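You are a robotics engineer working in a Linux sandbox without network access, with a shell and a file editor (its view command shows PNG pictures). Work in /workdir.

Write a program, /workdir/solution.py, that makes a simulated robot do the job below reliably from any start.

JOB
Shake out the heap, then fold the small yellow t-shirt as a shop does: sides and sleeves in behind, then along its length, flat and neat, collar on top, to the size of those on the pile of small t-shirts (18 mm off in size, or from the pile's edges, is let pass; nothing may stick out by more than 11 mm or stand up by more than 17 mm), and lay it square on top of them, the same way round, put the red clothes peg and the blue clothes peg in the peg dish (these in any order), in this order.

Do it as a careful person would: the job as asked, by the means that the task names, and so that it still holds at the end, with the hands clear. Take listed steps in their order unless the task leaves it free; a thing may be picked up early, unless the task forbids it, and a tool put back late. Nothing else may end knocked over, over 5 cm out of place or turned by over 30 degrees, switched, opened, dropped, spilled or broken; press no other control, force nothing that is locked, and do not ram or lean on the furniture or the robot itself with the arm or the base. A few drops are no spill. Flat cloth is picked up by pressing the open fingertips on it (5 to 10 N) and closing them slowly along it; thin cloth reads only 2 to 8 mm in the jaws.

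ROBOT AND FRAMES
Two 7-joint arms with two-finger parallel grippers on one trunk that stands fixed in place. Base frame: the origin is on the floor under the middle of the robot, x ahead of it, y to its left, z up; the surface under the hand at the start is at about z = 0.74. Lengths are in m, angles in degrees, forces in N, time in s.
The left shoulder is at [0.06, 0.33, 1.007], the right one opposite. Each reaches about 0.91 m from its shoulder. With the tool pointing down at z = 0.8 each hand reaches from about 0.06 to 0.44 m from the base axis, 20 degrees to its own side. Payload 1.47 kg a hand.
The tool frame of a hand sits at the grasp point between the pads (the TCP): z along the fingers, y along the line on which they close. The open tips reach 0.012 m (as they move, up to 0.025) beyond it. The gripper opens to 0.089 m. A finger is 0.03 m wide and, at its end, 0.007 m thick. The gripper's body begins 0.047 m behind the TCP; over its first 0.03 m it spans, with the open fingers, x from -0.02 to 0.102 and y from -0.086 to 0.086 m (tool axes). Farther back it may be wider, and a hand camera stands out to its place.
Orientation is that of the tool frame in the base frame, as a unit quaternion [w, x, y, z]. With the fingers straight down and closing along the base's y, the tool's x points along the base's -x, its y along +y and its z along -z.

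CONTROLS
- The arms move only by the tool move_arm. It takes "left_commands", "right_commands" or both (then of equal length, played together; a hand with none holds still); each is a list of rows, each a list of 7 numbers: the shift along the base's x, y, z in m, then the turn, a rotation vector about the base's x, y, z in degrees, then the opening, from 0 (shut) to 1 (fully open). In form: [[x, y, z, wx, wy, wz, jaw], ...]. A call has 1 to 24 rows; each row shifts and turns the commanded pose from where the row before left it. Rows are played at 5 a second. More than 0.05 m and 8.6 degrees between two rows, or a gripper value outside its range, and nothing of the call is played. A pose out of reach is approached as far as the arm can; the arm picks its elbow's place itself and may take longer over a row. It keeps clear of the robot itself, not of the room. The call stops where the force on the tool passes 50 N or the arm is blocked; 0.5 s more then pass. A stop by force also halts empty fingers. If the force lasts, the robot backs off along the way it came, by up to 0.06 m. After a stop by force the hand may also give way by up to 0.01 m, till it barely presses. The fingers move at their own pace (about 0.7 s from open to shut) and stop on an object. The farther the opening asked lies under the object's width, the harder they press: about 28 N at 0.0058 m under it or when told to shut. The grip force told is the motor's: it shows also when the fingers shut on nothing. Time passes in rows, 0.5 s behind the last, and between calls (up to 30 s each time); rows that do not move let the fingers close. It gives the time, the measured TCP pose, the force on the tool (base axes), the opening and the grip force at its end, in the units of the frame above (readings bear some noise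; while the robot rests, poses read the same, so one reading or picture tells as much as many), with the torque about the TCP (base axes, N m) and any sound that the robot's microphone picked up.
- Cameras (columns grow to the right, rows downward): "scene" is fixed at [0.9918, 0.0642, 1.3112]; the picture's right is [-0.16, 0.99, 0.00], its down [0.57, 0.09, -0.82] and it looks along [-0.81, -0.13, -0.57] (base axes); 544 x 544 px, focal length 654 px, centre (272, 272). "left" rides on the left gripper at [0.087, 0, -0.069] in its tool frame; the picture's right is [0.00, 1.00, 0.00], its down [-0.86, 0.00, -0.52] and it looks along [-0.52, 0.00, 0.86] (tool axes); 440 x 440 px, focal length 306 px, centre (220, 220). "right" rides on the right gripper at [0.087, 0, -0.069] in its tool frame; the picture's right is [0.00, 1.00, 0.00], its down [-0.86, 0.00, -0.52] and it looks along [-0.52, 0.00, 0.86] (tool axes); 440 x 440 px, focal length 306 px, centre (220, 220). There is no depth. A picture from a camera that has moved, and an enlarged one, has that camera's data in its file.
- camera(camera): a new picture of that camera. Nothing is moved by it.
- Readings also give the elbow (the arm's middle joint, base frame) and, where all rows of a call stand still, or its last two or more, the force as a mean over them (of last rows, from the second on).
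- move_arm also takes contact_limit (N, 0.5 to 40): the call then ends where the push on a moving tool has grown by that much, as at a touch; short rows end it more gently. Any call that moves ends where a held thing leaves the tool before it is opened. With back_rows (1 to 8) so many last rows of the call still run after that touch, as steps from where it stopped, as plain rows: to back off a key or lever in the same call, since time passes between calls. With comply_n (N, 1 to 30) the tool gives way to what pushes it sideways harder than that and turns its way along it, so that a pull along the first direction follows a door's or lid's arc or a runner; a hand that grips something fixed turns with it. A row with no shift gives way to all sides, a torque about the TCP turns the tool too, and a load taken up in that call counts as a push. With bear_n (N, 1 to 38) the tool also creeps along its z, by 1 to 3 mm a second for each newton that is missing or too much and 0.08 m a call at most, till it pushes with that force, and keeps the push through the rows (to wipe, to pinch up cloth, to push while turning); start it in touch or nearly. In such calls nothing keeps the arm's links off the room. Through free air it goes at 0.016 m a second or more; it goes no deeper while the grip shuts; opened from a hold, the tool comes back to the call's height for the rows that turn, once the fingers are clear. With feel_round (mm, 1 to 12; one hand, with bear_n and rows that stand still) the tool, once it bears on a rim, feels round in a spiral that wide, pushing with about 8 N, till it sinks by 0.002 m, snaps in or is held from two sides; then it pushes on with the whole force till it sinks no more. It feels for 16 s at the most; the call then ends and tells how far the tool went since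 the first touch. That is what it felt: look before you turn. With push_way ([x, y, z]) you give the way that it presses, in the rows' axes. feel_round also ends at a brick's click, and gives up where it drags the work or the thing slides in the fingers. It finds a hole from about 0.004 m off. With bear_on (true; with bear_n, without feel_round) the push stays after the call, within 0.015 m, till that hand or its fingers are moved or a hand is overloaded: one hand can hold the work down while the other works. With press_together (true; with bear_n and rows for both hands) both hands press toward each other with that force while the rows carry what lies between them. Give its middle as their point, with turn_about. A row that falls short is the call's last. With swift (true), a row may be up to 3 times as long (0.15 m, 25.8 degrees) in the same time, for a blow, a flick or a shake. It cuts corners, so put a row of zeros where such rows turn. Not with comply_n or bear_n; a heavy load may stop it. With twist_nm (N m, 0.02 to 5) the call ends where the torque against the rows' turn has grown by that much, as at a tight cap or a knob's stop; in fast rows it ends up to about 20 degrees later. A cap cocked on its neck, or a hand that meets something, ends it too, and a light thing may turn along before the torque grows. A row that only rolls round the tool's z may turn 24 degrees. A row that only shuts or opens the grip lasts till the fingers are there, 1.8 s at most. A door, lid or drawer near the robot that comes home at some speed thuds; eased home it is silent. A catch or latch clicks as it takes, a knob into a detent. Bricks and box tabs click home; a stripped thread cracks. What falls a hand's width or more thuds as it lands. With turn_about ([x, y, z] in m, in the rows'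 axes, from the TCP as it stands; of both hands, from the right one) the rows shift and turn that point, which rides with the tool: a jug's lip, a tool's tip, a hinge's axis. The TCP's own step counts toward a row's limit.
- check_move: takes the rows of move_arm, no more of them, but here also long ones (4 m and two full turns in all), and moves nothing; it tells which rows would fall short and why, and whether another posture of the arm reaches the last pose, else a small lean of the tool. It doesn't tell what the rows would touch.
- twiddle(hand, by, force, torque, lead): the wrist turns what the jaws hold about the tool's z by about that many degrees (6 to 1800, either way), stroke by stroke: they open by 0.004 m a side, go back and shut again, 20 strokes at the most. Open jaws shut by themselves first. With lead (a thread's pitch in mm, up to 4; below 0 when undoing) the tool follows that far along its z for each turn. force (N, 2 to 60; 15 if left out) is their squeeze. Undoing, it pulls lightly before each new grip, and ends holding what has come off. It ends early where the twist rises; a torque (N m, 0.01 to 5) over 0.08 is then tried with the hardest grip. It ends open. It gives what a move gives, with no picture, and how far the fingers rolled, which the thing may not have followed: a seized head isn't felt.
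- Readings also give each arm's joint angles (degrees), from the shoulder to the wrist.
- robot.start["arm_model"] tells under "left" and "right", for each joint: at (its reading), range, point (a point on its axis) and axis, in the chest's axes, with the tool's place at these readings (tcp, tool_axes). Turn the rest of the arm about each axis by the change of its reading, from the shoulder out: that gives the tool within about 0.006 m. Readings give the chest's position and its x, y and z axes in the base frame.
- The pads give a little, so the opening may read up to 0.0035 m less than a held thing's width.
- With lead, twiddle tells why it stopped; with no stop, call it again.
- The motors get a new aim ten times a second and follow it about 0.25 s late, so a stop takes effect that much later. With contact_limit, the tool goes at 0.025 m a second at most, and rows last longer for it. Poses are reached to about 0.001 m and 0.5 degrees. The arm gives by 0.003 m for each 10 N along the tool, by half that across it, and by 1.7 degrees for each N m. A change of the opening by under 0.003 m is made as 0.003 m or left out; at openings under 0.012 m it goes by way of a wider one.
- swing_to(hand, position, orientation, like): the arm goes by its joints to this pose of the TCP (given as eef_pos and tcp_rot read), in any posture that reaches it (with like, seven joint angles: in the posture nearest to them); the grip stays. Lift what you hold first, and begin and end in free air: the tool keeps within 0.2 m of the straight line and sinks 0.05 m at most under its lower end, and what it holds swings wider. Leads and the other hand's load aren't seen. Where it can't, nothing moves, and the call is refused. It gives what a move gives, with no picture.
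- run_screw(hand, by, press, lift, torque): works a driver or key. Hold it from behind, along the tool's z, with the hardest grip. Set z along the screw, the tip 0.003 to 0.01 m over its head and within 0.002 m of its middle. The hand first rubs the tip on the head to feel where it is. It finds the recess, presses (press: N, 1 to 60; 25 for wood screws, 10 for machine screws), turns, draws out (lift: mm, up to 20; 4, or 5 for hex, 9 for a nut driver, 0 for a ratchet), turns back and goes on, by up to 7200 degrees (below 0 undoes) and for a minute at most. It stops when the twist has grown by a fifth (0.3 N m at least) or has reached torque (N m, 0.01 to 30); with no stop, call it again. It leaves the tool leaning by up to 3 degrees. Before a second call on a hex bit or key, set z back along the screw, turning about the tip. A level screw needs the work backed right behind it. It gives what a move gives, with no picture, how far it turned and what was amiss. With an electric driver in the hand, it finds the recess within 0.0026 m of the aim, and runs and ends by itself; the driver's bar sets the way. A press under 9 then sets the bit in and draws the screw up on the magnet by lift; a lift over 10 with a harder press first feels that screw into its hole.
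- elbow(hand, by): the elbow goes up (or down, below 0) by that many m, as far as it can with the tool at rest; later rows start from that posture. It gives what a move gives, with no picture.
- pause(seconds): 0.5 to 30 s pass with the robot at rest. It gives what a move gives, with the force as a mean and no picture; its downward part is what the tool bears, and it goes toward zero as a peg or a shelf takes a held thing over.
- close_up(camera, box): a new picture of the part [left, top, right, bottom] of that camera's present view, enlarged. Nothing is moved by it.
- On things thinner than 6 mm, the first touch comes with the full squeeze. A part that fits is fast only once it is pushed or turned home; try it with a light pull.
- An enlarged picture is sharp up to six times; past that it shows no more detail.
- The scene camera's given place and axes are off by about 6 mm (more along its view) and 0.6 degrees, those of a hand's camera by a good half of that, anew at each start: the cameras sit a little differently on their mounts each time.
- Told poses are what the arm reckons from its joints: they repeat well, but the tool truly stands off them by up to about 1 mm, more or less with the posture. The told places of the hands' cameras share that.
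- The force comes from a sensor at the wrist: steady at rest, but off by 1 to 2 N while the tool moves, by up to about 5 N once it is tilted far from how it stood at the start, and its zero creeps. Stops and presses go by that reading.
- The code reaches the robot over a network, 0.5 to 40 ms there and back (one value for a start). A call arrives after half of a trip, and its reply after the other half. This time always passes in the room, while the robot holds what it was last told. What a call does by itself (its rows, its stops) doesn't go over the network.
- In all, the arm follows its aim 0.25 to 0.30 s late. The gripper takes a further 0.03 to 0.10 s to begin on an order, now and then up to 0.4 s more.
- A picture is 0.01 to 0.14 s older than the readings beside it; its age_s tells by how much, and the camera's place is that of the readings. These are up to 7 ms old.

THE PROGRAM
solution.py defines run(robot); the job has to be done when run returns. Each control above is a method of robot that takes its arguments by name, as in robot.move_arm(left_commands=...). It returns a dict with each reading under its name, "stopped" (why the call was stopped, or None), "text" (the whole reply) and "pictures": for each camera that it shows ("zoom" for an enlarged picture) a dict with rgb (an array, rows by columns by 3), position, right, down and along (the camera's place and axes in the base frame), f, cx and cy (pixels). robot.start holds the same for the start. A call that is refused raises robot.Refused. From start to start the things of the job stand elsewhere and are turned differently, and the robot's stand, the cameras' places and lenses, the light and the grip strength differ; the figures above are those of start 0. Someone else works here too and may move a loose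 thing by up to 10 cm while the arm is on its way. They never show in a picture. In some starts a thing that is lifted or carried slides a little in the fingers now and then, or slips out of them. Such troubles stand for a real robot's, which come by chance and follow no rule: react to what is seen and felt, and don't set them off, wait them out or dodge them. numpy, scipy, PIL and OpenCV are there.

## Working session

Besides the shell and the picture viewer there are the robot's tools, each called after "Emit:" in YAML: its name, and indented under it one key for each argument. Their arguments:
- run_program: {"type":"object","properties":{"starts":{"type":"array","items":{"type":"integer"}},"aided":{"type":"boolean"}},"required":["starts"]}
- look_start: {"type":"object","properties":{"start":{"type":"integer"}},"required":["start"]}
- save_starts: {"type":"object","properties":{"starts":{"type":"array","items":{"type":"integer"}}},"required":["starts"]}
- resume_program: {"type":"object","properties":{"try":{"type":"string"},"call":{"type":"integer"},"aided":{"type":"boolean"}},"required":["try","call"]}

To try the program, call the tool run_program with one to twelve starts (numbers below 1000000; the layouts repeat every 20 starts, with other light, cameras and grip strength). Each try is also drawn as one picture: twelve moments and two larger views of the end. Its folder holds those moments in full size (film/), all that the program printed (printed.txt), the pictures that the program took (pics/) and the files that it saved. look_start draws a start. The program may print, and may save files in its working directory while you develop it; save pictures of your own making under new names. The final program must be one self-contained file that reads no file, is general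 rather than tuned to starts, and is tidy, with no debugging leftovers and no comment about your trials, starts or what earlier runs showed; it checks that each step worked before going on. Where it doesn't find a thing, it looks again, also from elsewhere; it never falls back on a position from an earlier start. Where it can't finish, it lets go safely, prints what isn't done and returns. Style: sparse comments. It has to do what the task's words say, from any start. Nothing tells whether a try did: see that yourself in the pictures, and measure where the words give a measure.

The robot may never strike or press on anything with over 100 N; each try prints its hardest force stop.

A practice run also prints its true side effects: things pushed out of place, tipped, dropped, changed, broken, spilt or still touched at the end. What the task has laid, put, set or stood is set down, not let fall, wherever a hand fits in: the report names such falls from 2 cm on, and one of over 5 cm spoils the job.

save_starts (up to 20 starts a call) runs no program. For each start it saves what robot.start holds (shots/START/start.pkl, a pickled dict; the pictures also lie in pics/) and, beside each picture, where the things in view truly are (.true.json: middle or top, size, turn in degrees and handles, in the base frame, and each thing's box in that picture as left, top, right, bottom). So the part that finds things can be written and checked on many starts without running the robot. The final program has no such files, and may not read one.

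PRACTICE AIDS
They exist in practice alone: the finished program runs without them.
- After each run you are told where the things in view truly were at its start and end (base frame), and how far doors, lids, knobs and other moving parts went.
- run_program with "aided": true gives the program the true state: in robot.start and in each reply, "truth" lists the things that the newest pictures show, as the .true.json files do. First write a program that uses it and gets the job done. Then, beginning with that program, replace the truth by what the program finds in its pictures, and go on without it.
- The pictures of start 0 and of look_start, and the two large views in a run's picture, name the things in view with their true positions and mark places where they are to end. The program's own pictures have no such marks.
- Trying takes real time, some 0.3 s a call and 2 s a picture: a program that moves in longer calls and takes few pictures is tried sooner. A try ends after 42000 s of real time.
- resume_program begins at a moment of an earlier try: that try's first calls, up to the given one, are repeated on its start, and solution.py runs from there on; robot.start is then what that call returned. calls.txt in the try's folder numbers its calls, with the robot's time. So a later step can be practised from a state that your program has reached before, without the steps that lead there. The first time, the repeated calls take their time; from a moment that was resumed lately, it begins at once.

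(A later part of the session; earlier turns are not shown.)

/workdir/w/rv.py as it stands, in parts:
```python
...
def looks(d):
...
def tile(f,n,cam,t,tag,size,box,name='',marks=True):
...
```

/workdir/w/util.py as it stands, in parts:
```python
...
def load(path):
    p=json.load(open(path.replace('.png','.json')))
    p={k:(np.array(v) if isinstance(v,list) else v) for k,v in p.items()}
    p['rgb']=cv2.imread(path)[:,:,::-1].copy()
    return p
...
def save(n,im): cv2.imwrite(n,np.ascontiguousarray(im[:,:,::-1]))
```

View /workdir/w/a.png

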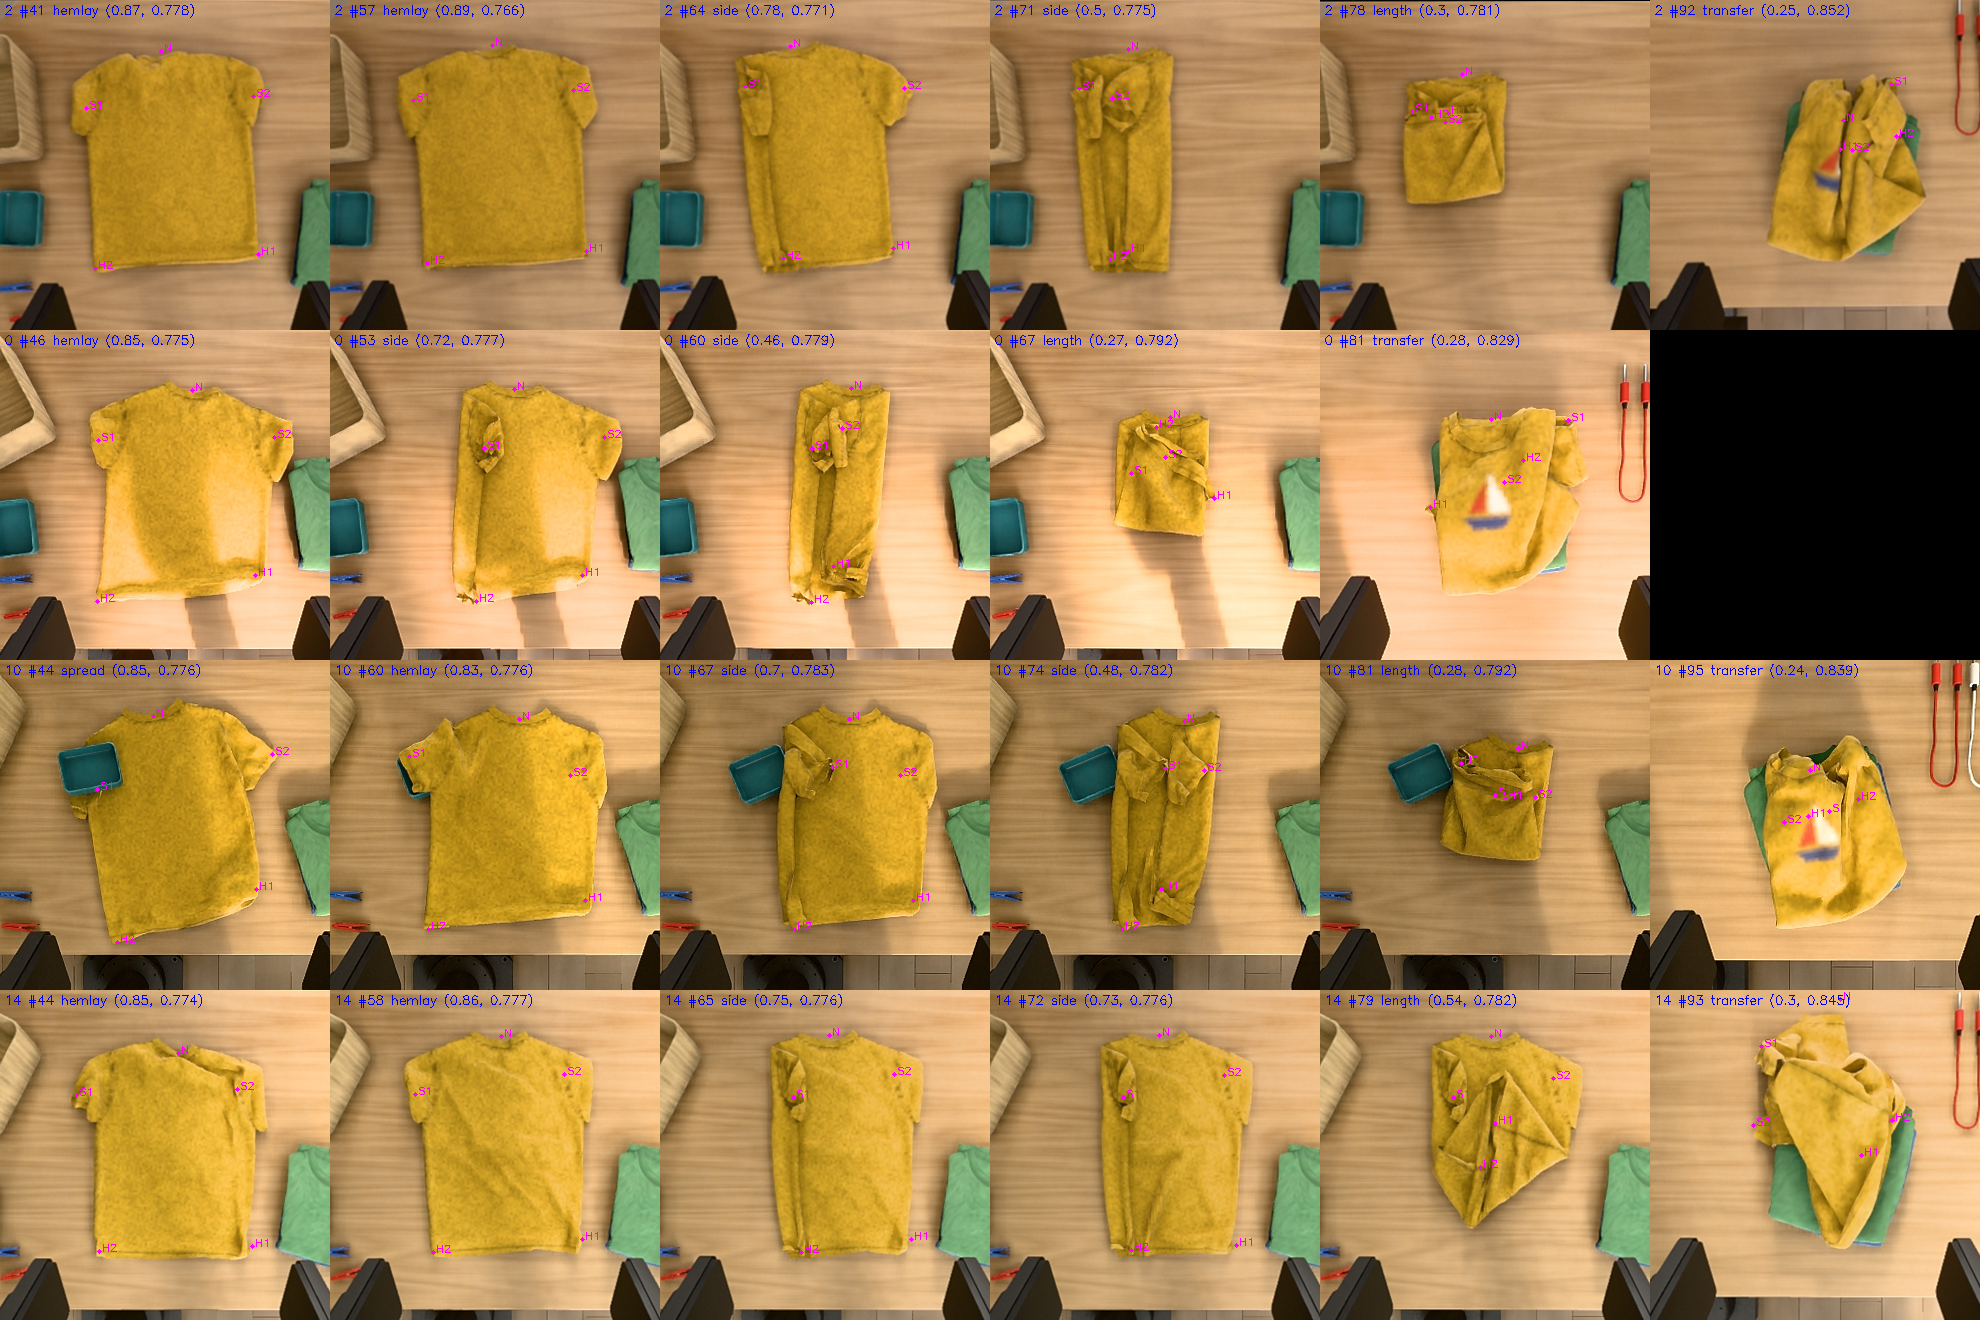

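View /workdir/start0/pics/000_scene.png

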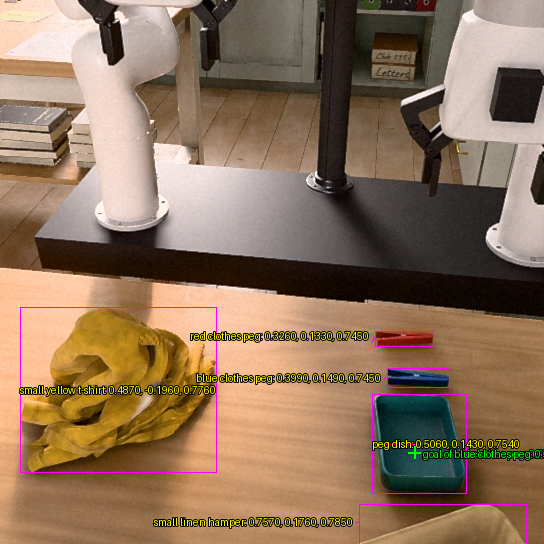

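```bash
cd /workdir; ls runs/008_start2/pics | grep png | tail -12; python3 - <<'E'
import sys; sys.path.insert(0,'w')
from rv import *
rows=[]
for s in (2,0):
    ls=looks(f'/workdir/runs/008_start{s}')
    ims=[cv2.resize(load(l[0])['rgb'],(400,400),interpolation=cv2.INTER_AREA) for l in ls[-6:] if l[2]!='right']
    rows.append(np.hstack(ims))
save('w/a.png',np.vstack(rows))
E
sed -n '/#72 /,$p' runs/008_start2/log.txt | cut -c1-330; cat runs/008_start2/printed.txt; which gcc cc g++ clang tcc; nproc; free -g; python3 -c "import numba" ; python3 -c "import mujoco"
```

```text
051_right.png
065_scene.png
071_right.png
080_right.png
089_right.png
098_right.png
104_scene.png
105_left.png
108_scene.png
109_left.png
113_right.png
114_scene.png
#72 [130.6s/3375] length.pinch l:[ 0.359 -0.156  0.837] F[ 0.4 -0.1 -0.2] w0.0403 J[-70 -51 113  99  51  66 121] r:[ 0.368 -0.291  0.837] F[ 0.1 -0.1 -0.1] w0.0397 J[  5 -18   2 159   1  39  92] 
     > stops so far: 1
#73 [131.7s/3397] length.pinch l:[ 0.361 -0.156  0.769] F[0.  0.6 5.1] w0.0403 J[-73 -57 119 100  57  60 119] r:[ 0.37  -0.291  0.767] F[-0.1 -0.7  3.9] w0.0397 J[  4  -3   3 161   0  22  93] 
     > stops so far: 1
#74 [134.3s/3484] length.pinch l:[ 0.359 -0.156  0.78 ] F[ 0.1  0.2 -0.4] w0.0023 J[-72 -56 118 100  56  62 119] r:[ 0.369 -0.291  0.781] F[0.2 0.3 0.1] w0.0036 J[  4  -6   3 161   0  25  93] 
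     > stops so far: 1
#75 [138.9s/3597] length.carry l:[ 0.671 -0.129  0.787] F[ 0.1 -0.2 -0.4] w0.0023 J[-117  -74  125   57   64   56  107] r:[ 0.686 -0.27   0.788] F[-0.4  0.4  0.3] w0.0036 J[ 4 43  2 86 -2 52 93] 
     > stops so far: 1
#76 [140.6s/3637] length.release l:[ 0.702 -0.127  0.859] F[0.3 0.2 0.1] w0.0265 J[-128  -74  122   36   60   67  114] r:[ 0.718 -0.267  0.86 ] F[-0.1  0.5  0.7] w0.0265 J[ 4 44  2 71 -1 65 92] 
     > stops so far: 1
#77 [143.6s/3646] length.home l:[0.436 0.13  1.146] F[ 0.7 -0.7 -1. ] w0.0888 J[ -5 -45  23 140  42  43 -38] r:[ 0.422 -0.31   1.259] F[0.2 0.1 0.3] w0.0888 J[ 14 -40  -4 115  -8  72  10] 
     > stops so far: 1
#78 look right
   truth {'centre': [0.629, -0.204, 0.753], 'corners': [[0.765, -0.315, 0.748], [0.757, -0.116, 0.755], [0.508, -0.111, 0.759], [0.532, -0.309, 0.754]], 'top_z': 0.781, 'own_corners': [[0.688, -0.193, 0.754], [0.679, -0.157, 0.759], [0.691, -0.116, 0.757], [0.667, -0.187, 0.751]], 'lies_open': 0.3, 'neck': [0.77, -0.222, 0.742]}
pile {'name': 'small folded green t-shirt', 'centre': [0.421, -0.639, 0.771], 'size': [0.215, 0.244, 0.021], 'yaw': -100.0, 'tilt': 0, 'foot_top_z': [0.761, 0.781]} [ 0.503 -0.214]
#79 [145.6s/3652] transfer.pinch r:[ 0.516 -0.213  0.834] F[-0.3  0.5  0.3] w0.0504 J[ 38  12 -25 126   8  43 -86] 
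     > stops so far: 1
#80 [146.8s/3670] transfer.pinch r:[ 0.52  -0.213  0.768] F[0.5 0.4 5.7] w0.0508 J[ 38  22 -23 128  15  32 -91] 
     > stops so far: 1
#81 [149.3s/3755] transfer.pinch r:[ 0.517 -0.213  0.795] F[ 0.4  0.2 -0.1] w0.0063 J[ 39  18 -24 128  12  37 -88] 
     > stops so far: 1
#82 [151.6s/3846] transfer.carry r:[ 0.697 -0.201  1.093] F[-0.5  0.1 -0.5] w0.0063 J[ 28  29 -26  63  14  79 -89] 
     > stops so far: 1
#83 look scene
   truth {'centre': [0.7, -0.205, 0.947], 'corners': [[0.763, -0.264, 0.934], [0.72, -0.122, 0.899], [0.639, -0.119, 0.968], [0.667, -0.281, 1.033]], 'top_z': 1.093, 'own_corners': [[0.745, -0.201, 0.909], [0.699, -0.114, 0.873], [0.662, -0.173, 0.796], [0.739, -0.186, 0.922]], 'lies_open': 0.1, 'neck': [0.722, -0.217, 0.813]}
#84 look left
   truth {'centre': [0.698, -0.205, 0.947], 'corners': [[0.762, -0.263, 0.934], [0.718, -0.123, 0.898], [0.638, -0.12, 0.969], [0.666, -0.281, 1.022]], 'top_z': 1.093, 'own_corners': [[0.743, -0.2, 0.908], [0.697, -0.115, 0.873], [0.656, -0.174, 0.797], [0.736, -0.186, 0.921]], 'lies_open': 0.1, 'neck': [0.718, -0.216, 0.813]}
#85 [155.0s/3963] transfer.carry r:[ 0.617 -0.429  1.095] F[ 0.1  0.1 -0.3] w0.0063 J[ 22  26 -47  70  18  93 -11] 
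     > stops so far: 1
#86 [157.8s/4027] transfer.carry r:[ 0.529 -0.657  1.075] F[ 0.1  0.5 -0.3] w0.0061 J[  8  33 -65  72  30  92  48] 
     > stops so far: 1
#87 look scene
   truth {'centre': [0.532, -0.656, 0.927], 'corners': [[0.586, -0.59, 0.989], [0.493, -0.578, 0.917], [0.471, -0.735, 0.876], [0.524, -0.764, 0.947]], 'top_z': 1.074, 'own_corners': [[0.491, -0.641, 0.888], [0.466, -0.727, 0.856], [0.548, -0.718, 0.777], [0.493, -0.655, 0.9]], 'lies_open': 0.1, 'neck': [0.526, -0.64, 0.794]}
#88 look left
   truth {'centre': [0.532, -0.655, 0.927], 'corners': [[0.586, -0.589, 0.99], [0.494, -0.578, 0.917], [0.472, -0.733, 0.875], [0.525, -0.763, 0.945]], 'top_z': 1.074, 'own_corners': [[0.492, -0.64, 0.888], [0.467, -0.724, 0.855], [0.548, -0.718, 0.776], [0.494, -0.655, 0.899]], 'lies_open': 0.11, 'neck': [0.527, -0.637, 0.794]}
#89 [160.4s/4094] transfer.carry r:[ 0.309 -0.62   0.82 ] F[1.6 0.2 2.8] w0.0063 J[ 46  15 -94 145  25  38  32] 
     > stops so far: 1
#90 [162.7s/4135] transfer.release r:[ 0.276 -0.615  0.89 ] F[0.1 0.5 0.2] w0.0265 J[  66   30 -121  145   31   56   22] 
     > stops so far: 1
#91 [164.5s/4138] transfer.home r:[ 0.339 -0.627  1.141] F[-0.1 -0.3 -0.4] w0.0884 J[  87   31 -158  122   43   79  -79] 
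     > stops so far: 1
#92 look right
   truth {'centre': [0.42, -0.636, 0.804], 'corners': [[0.556, -0.595, 0.777], [0.318, -0.529, 0.812], [0.332, -0.709, 0.791], [0.552, -0.716, 0.806]], 'top_z': 0.852, 'own_corners': [[0.447, -0.636, 0.79], [0.467, -0.72, 0.783], [0.546, -0.712, 0.792], [0.446, -0.653, 0.791]], 'lies_open': 0.25, 'neck': [0.492, -0.64, 0.784]}
#93 look scene
   truth {'centre': [0.42, -0.636, 0.804], 'corners': [[0.556, -0.595, 0.777], [0.318, -0.529, 0.812], [0.332, -0.709, 0.791], [0.552, -0.716, 0.806]], 'top_z': 0.852, 'own_corners': [[0.447, -0.636, 0.79], [0.467, -0.72, 0.783], [0.546, -0.712, 0.792], [0.446, -0.653, 0.791]], 'lies_open': 0.25, 'neck': [0.492, -0.64, 0.784]}
2
               total        used        free      shared  buff/cache   available
Mem:               3           0           3           0           0           3
Swap:              0           0           0which: no gcc in (/usr/local/sbin:/usr/local/bin:/usr/sbin:/usr/bin:/sbin:/bin)
which: no cc in (/usr/local/sbin:/usr/local/bin:/usr/sbin:/usr/bin:/sbin:/bin)
which: no g++ in (/usr/local/sbin:/usr/local/bin:/usr/sbin:/usr/bin:/sbin:/bin)
which: no clang in (/usr/local/sbin:/usr/local/bin:/usr/sbin:/usr/bin:/sbin:/bin)
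which: no tcc in (/usr/local/sbin:/usr/local/bin:/usr/sbin:/usr/bin:/sbin:/bin)
Traceback (most recent call last):
  File "<string>", line 1, in <module>
    import numba
ModuleNotFoundError: No module named 'numba'
```

View /workdir/w/a.png

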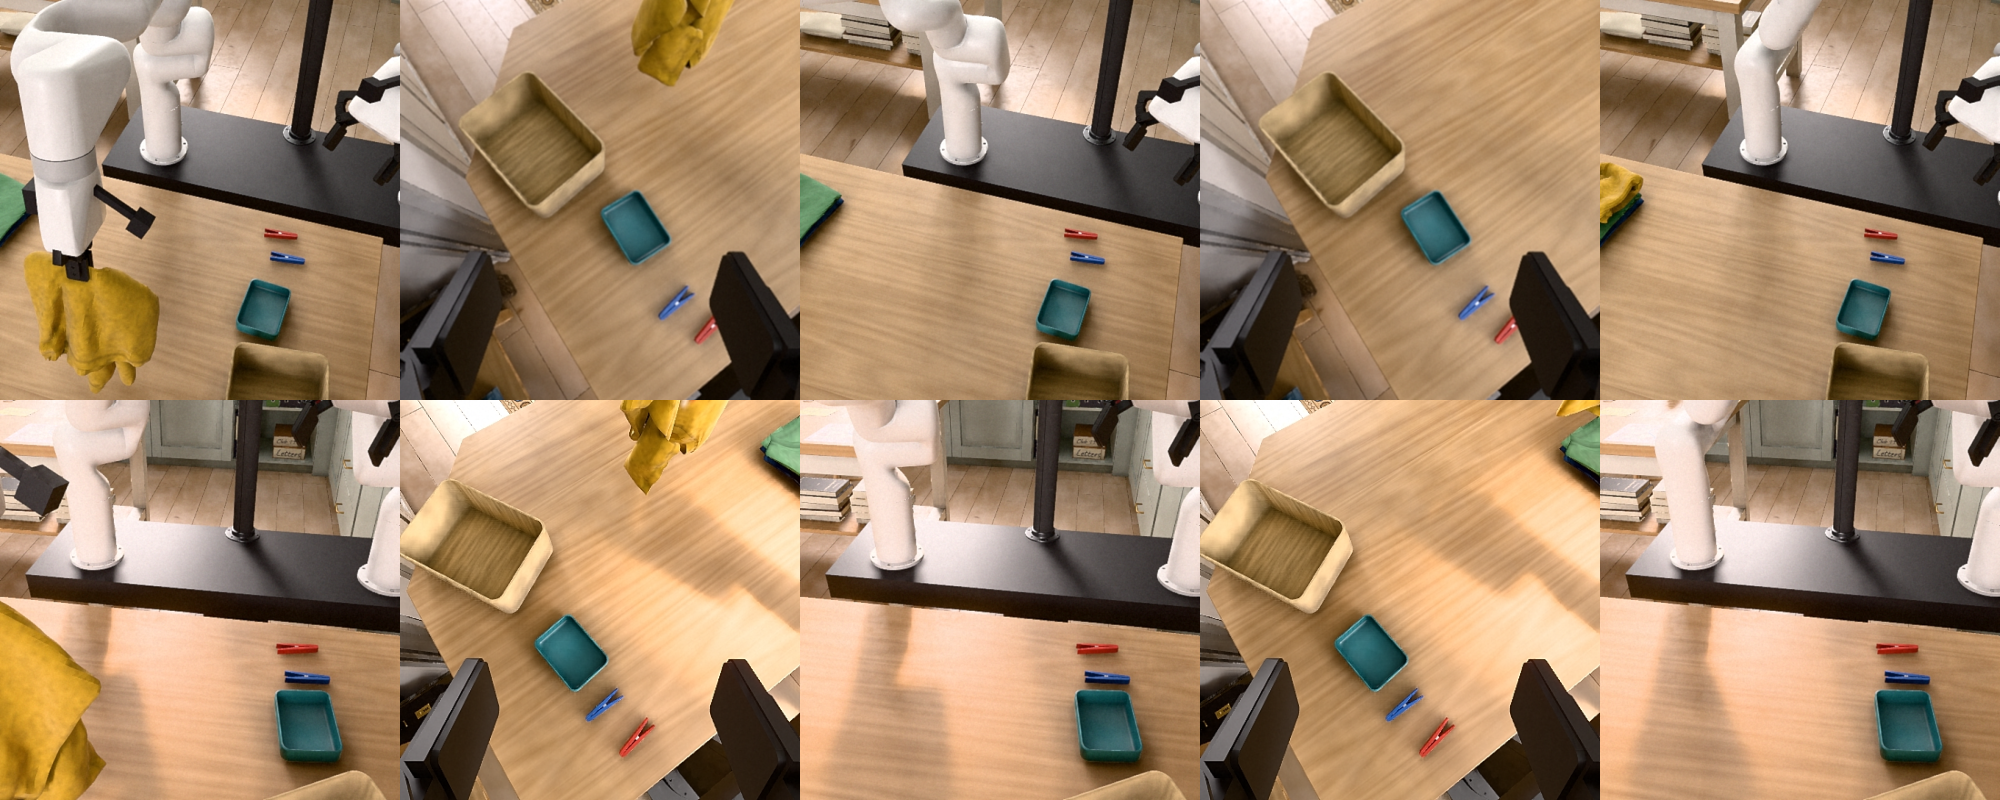

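```bash
cd /tmp; python3 -c "import mujoco; print(mujoco.__version__)"; python3 --version; python3 -c "
import importlib.util as u
for m in ['torch','jax','warp','taichi','sklearn','skimage','matplotlib','cffi','llvmlite','trimesh','shapely']: print(m, bool(u.find_spec(m)))"; cat /workdir/runs/008_start2/printed.txt | head
```

```text
3.10.0
Python 3.13.15
torch False
jax False
warp False
taichi False
sklearn False
skimage False
matplotlib False
cffi False
llvmlite False
trimesh False
shapely False
```

```bash
cd /workdir; python3 - <<'E'
import sys; sys.path.insert(0,'w')
from rv import *
rows=[];tiles=[]
for s in (0,1,2,4,5,9,10,12,14,19,7,16):
    d=f'/workdir/runs/008_start{s}'; ls=[l for l in looks(d) if l[2]=='right']
    c=load(ls[0][0])['position']; cx=c[0]+0.1; cy=c[1]+0.0; W=0.7
    box=(cx-W/2,cx+W/2,cy-W/2,cy+W/2)
    t=[tile(*l,330,box,str(s)) for l in ls[:3]]
    tiles.append(np.hstack(t+[t[0]*0]*(3-len(t))))
save('w/a.png',np.vstack([np.hstack(tiles[i:i+2]) for i in range(0,12,2)]))
E
```

```text
(no output)
```

View /workdir/w/a.png

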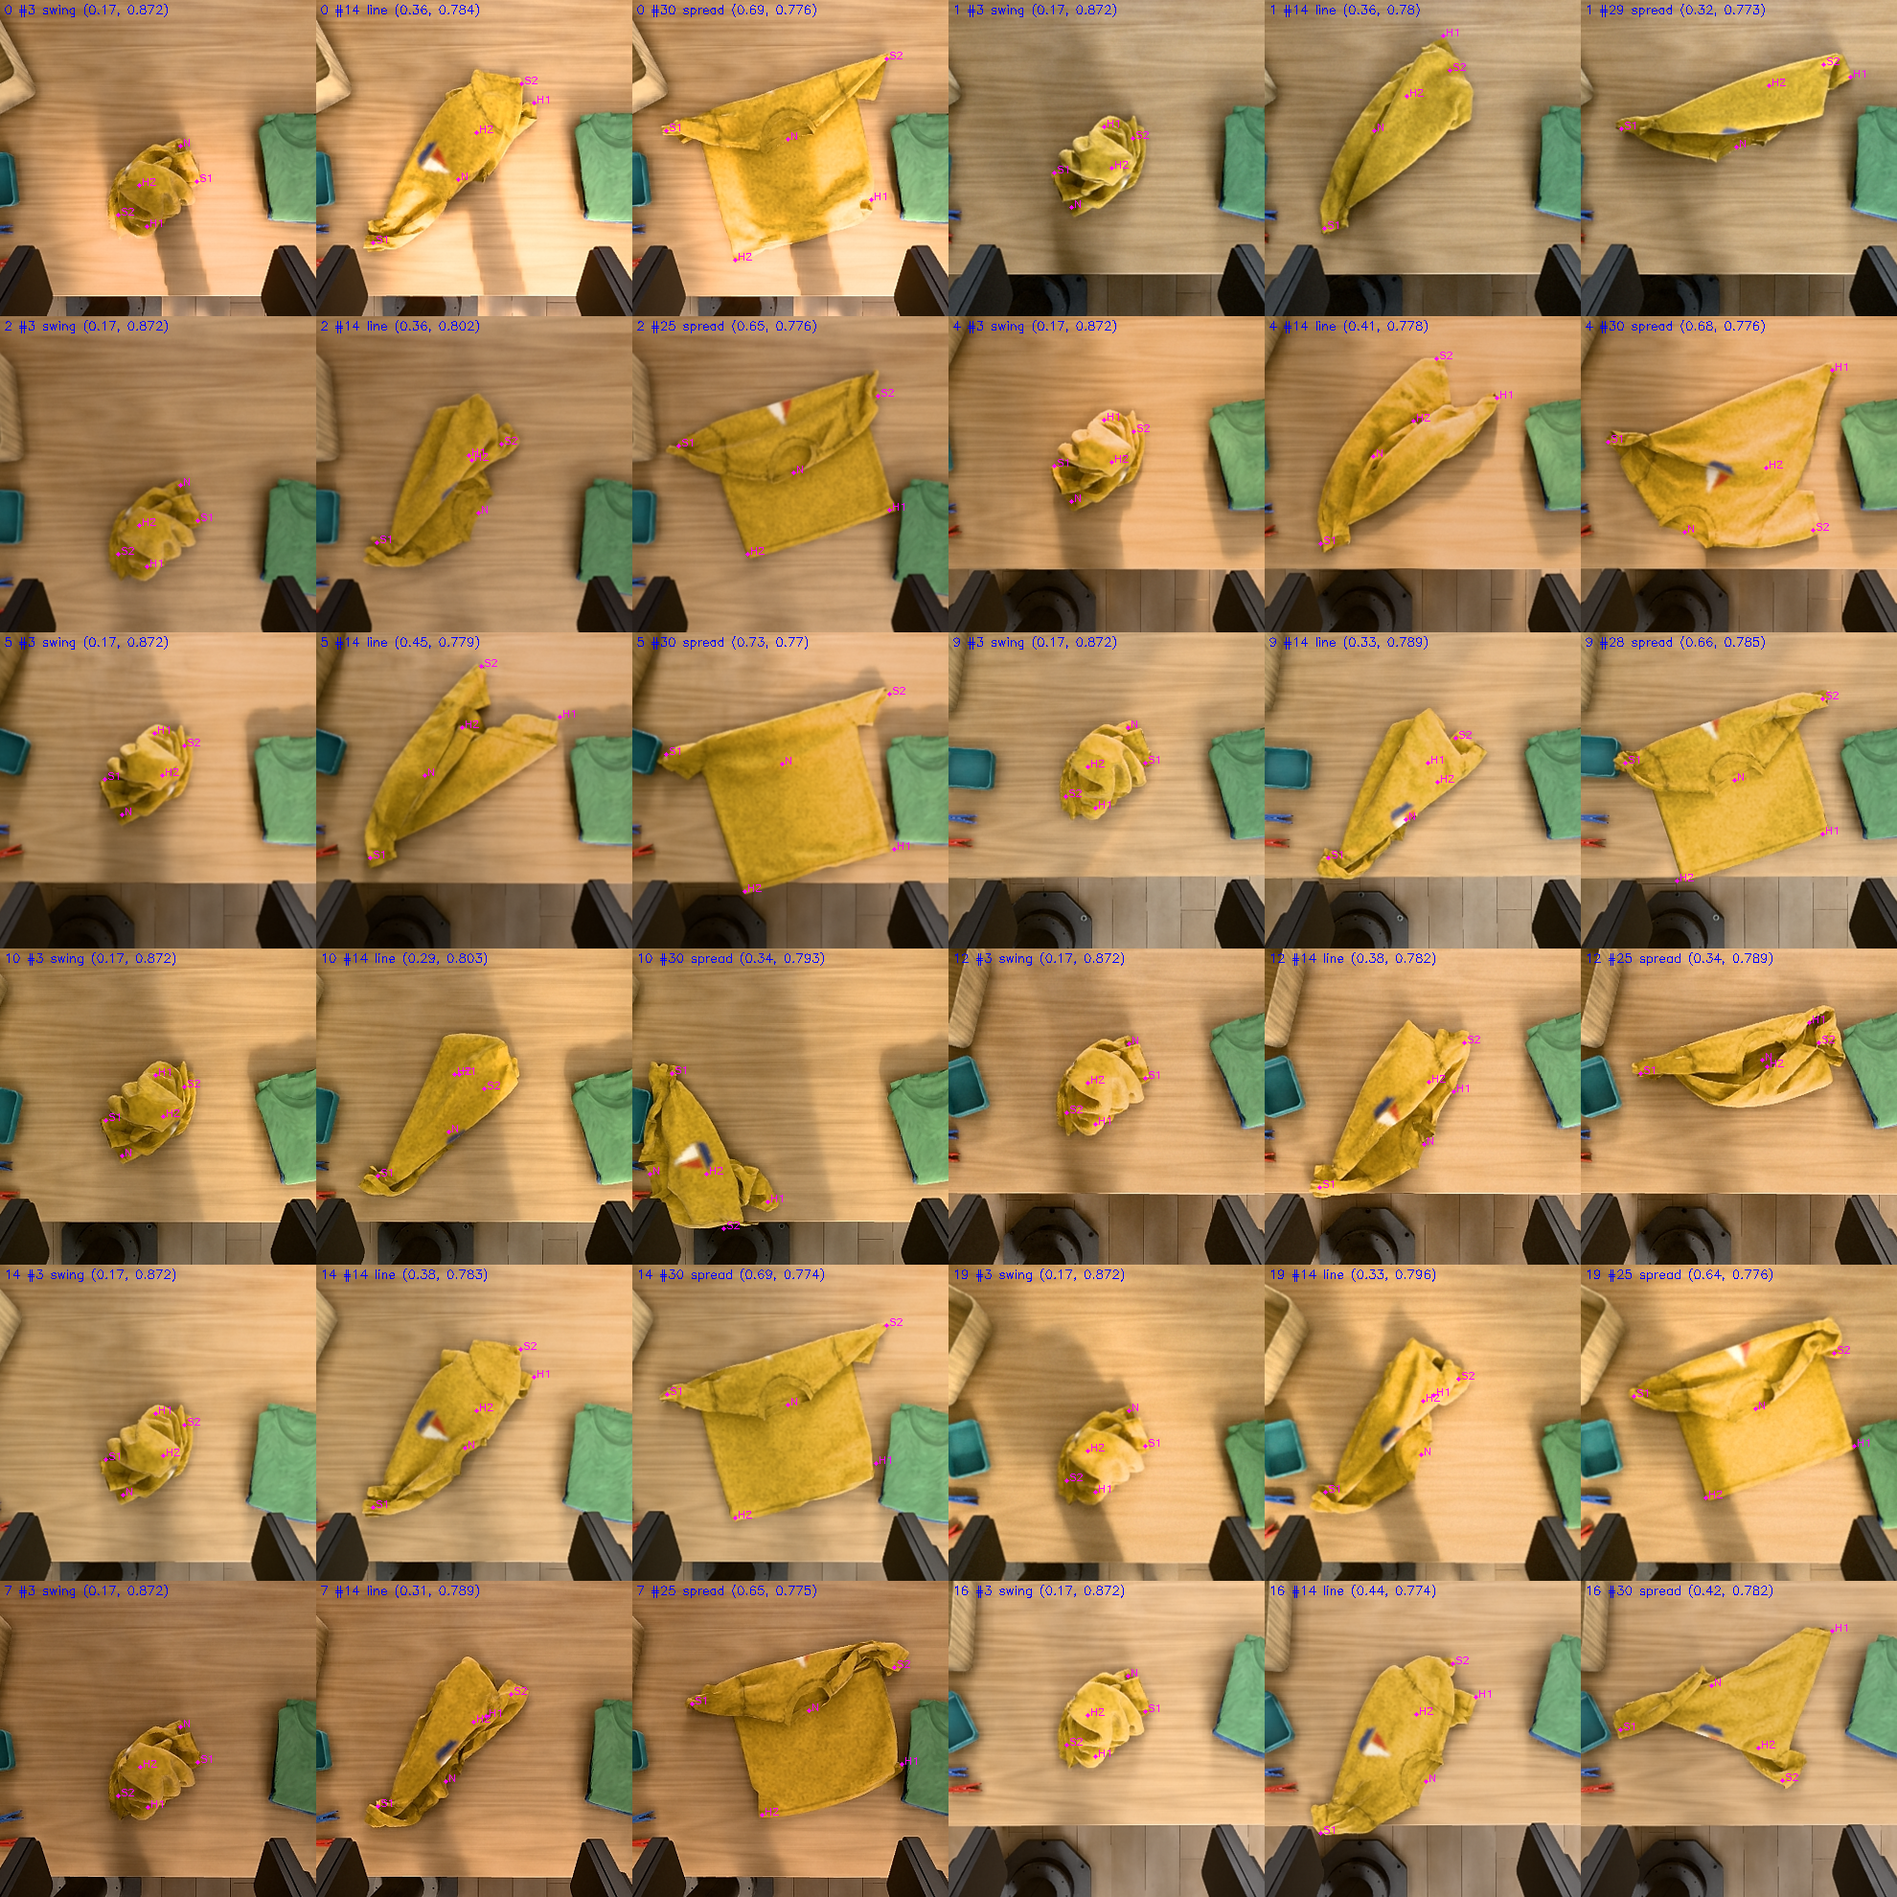

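```bash
cd /workdir; cat w/util.py; python3 - <<'E'
import sys; sys.path.insert(0,'w')
from rv import *
tiles=[]
for s in (0,1,2,4,5,9,10,12,14,19,7,16):
    d=f'/workdir/runs/008_start{s}'; ls=[l for l in looks(d) if l[2]=='right']
    c=ls[0][3]['centre']; W=0.3
    box=(c[0]-W/2,c[0]+W/2,c[1]-W/2,c[1]+W/2)
    tiles.append(tile(*ls[0],480,box,str(s)))
save('w/a.png',np.vstack([np.hstack(tiles[i:i+4]) for i in range(0,12,4)]))
print(ls[0][3])
E
```

```text
import numpy as np, cv2, json, pickle, glob, os
def load(path):
    p=json.load(open(path.replace('.png','.json')))
    p={k:(np.array(v) if isinstance(v,list) else v) for k,v in p.items()}
    p['rgb']=cv2.imread(path)[:,:,::-1].copy()
    return p
def project(p,P):
    d=np.asarray(P,float)-p['position']
    z=d@p['along']
    return np.stack([p['cx']+p['f']*(d@p['right'])/z,p['cy']+p['f']*(d@p['down'])/z],-1),z
def ortho(p,x0,x1,y0,y1,res=0.002,z=0.74):
    xs=np.arange(x1,x0,-res); ys=np.arange(y1,y0,-res)
    X,Y=np.meshgrid(xs,ys,indexing='ij')
    uv,d=project(p,np.stack([X,Y,np.full_like(X,z)],-1))
    uv[d<0.02]=-10
    return cv2.remap(p['rgb'],(uv[...,0]-0.5).astype('f4'),(uv[...,1]-0.5).astype('f4'),cv2.INTER_CUBIC)
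def grid(im,x0,x1,y0,y1,res):
    im=im.copy()
    for x in np.arange(np.ceil(x0*10)/10,x1,0.1):
        r=int((x1-x)/res); cv2.line(im,(0,r),(8,r),(0,255,255),1); cv2.putText(im,f'{x:.1f}',(10,r+4),0,0.4,(0,255,255),1)
        for y in np.arange(np.ceil(y0*10)/10,y1,0.1):
            cv2.circle(im,(int((y1-y)/res),r),1,(0,255,255),-1)
    for y in np.arange(np.ceil(y0*10)/10,y1,0.1):
        c=int((y1-y)/res); cv2.putText(im,f'{y:.1f}',(c-12,12),0,0.4,(0,255,255),1)
    return im
def save(n,im): cv2.imwrite(n,np.ascontiguousarray(im[:,:,::-1]))
{'centre': [0.637, -0.296, 0.776], 'corners': [[0.751, -0.358, 0.742], [0.613, -0.201, 0.747], [0.529, -0.227, 0.75], [0.656, -0.409, 0.749]], 'top_z': 0.872, 'own_corners': [[0.554, -0.287, 0.742], [0.645, -0.27, 0.742], [0.655, -0.398, 0.741], [0.58, -0.223, 0.741]], 'lies_open': 0.17, 'neck': [0.733, -0.36, 0.742]}
```

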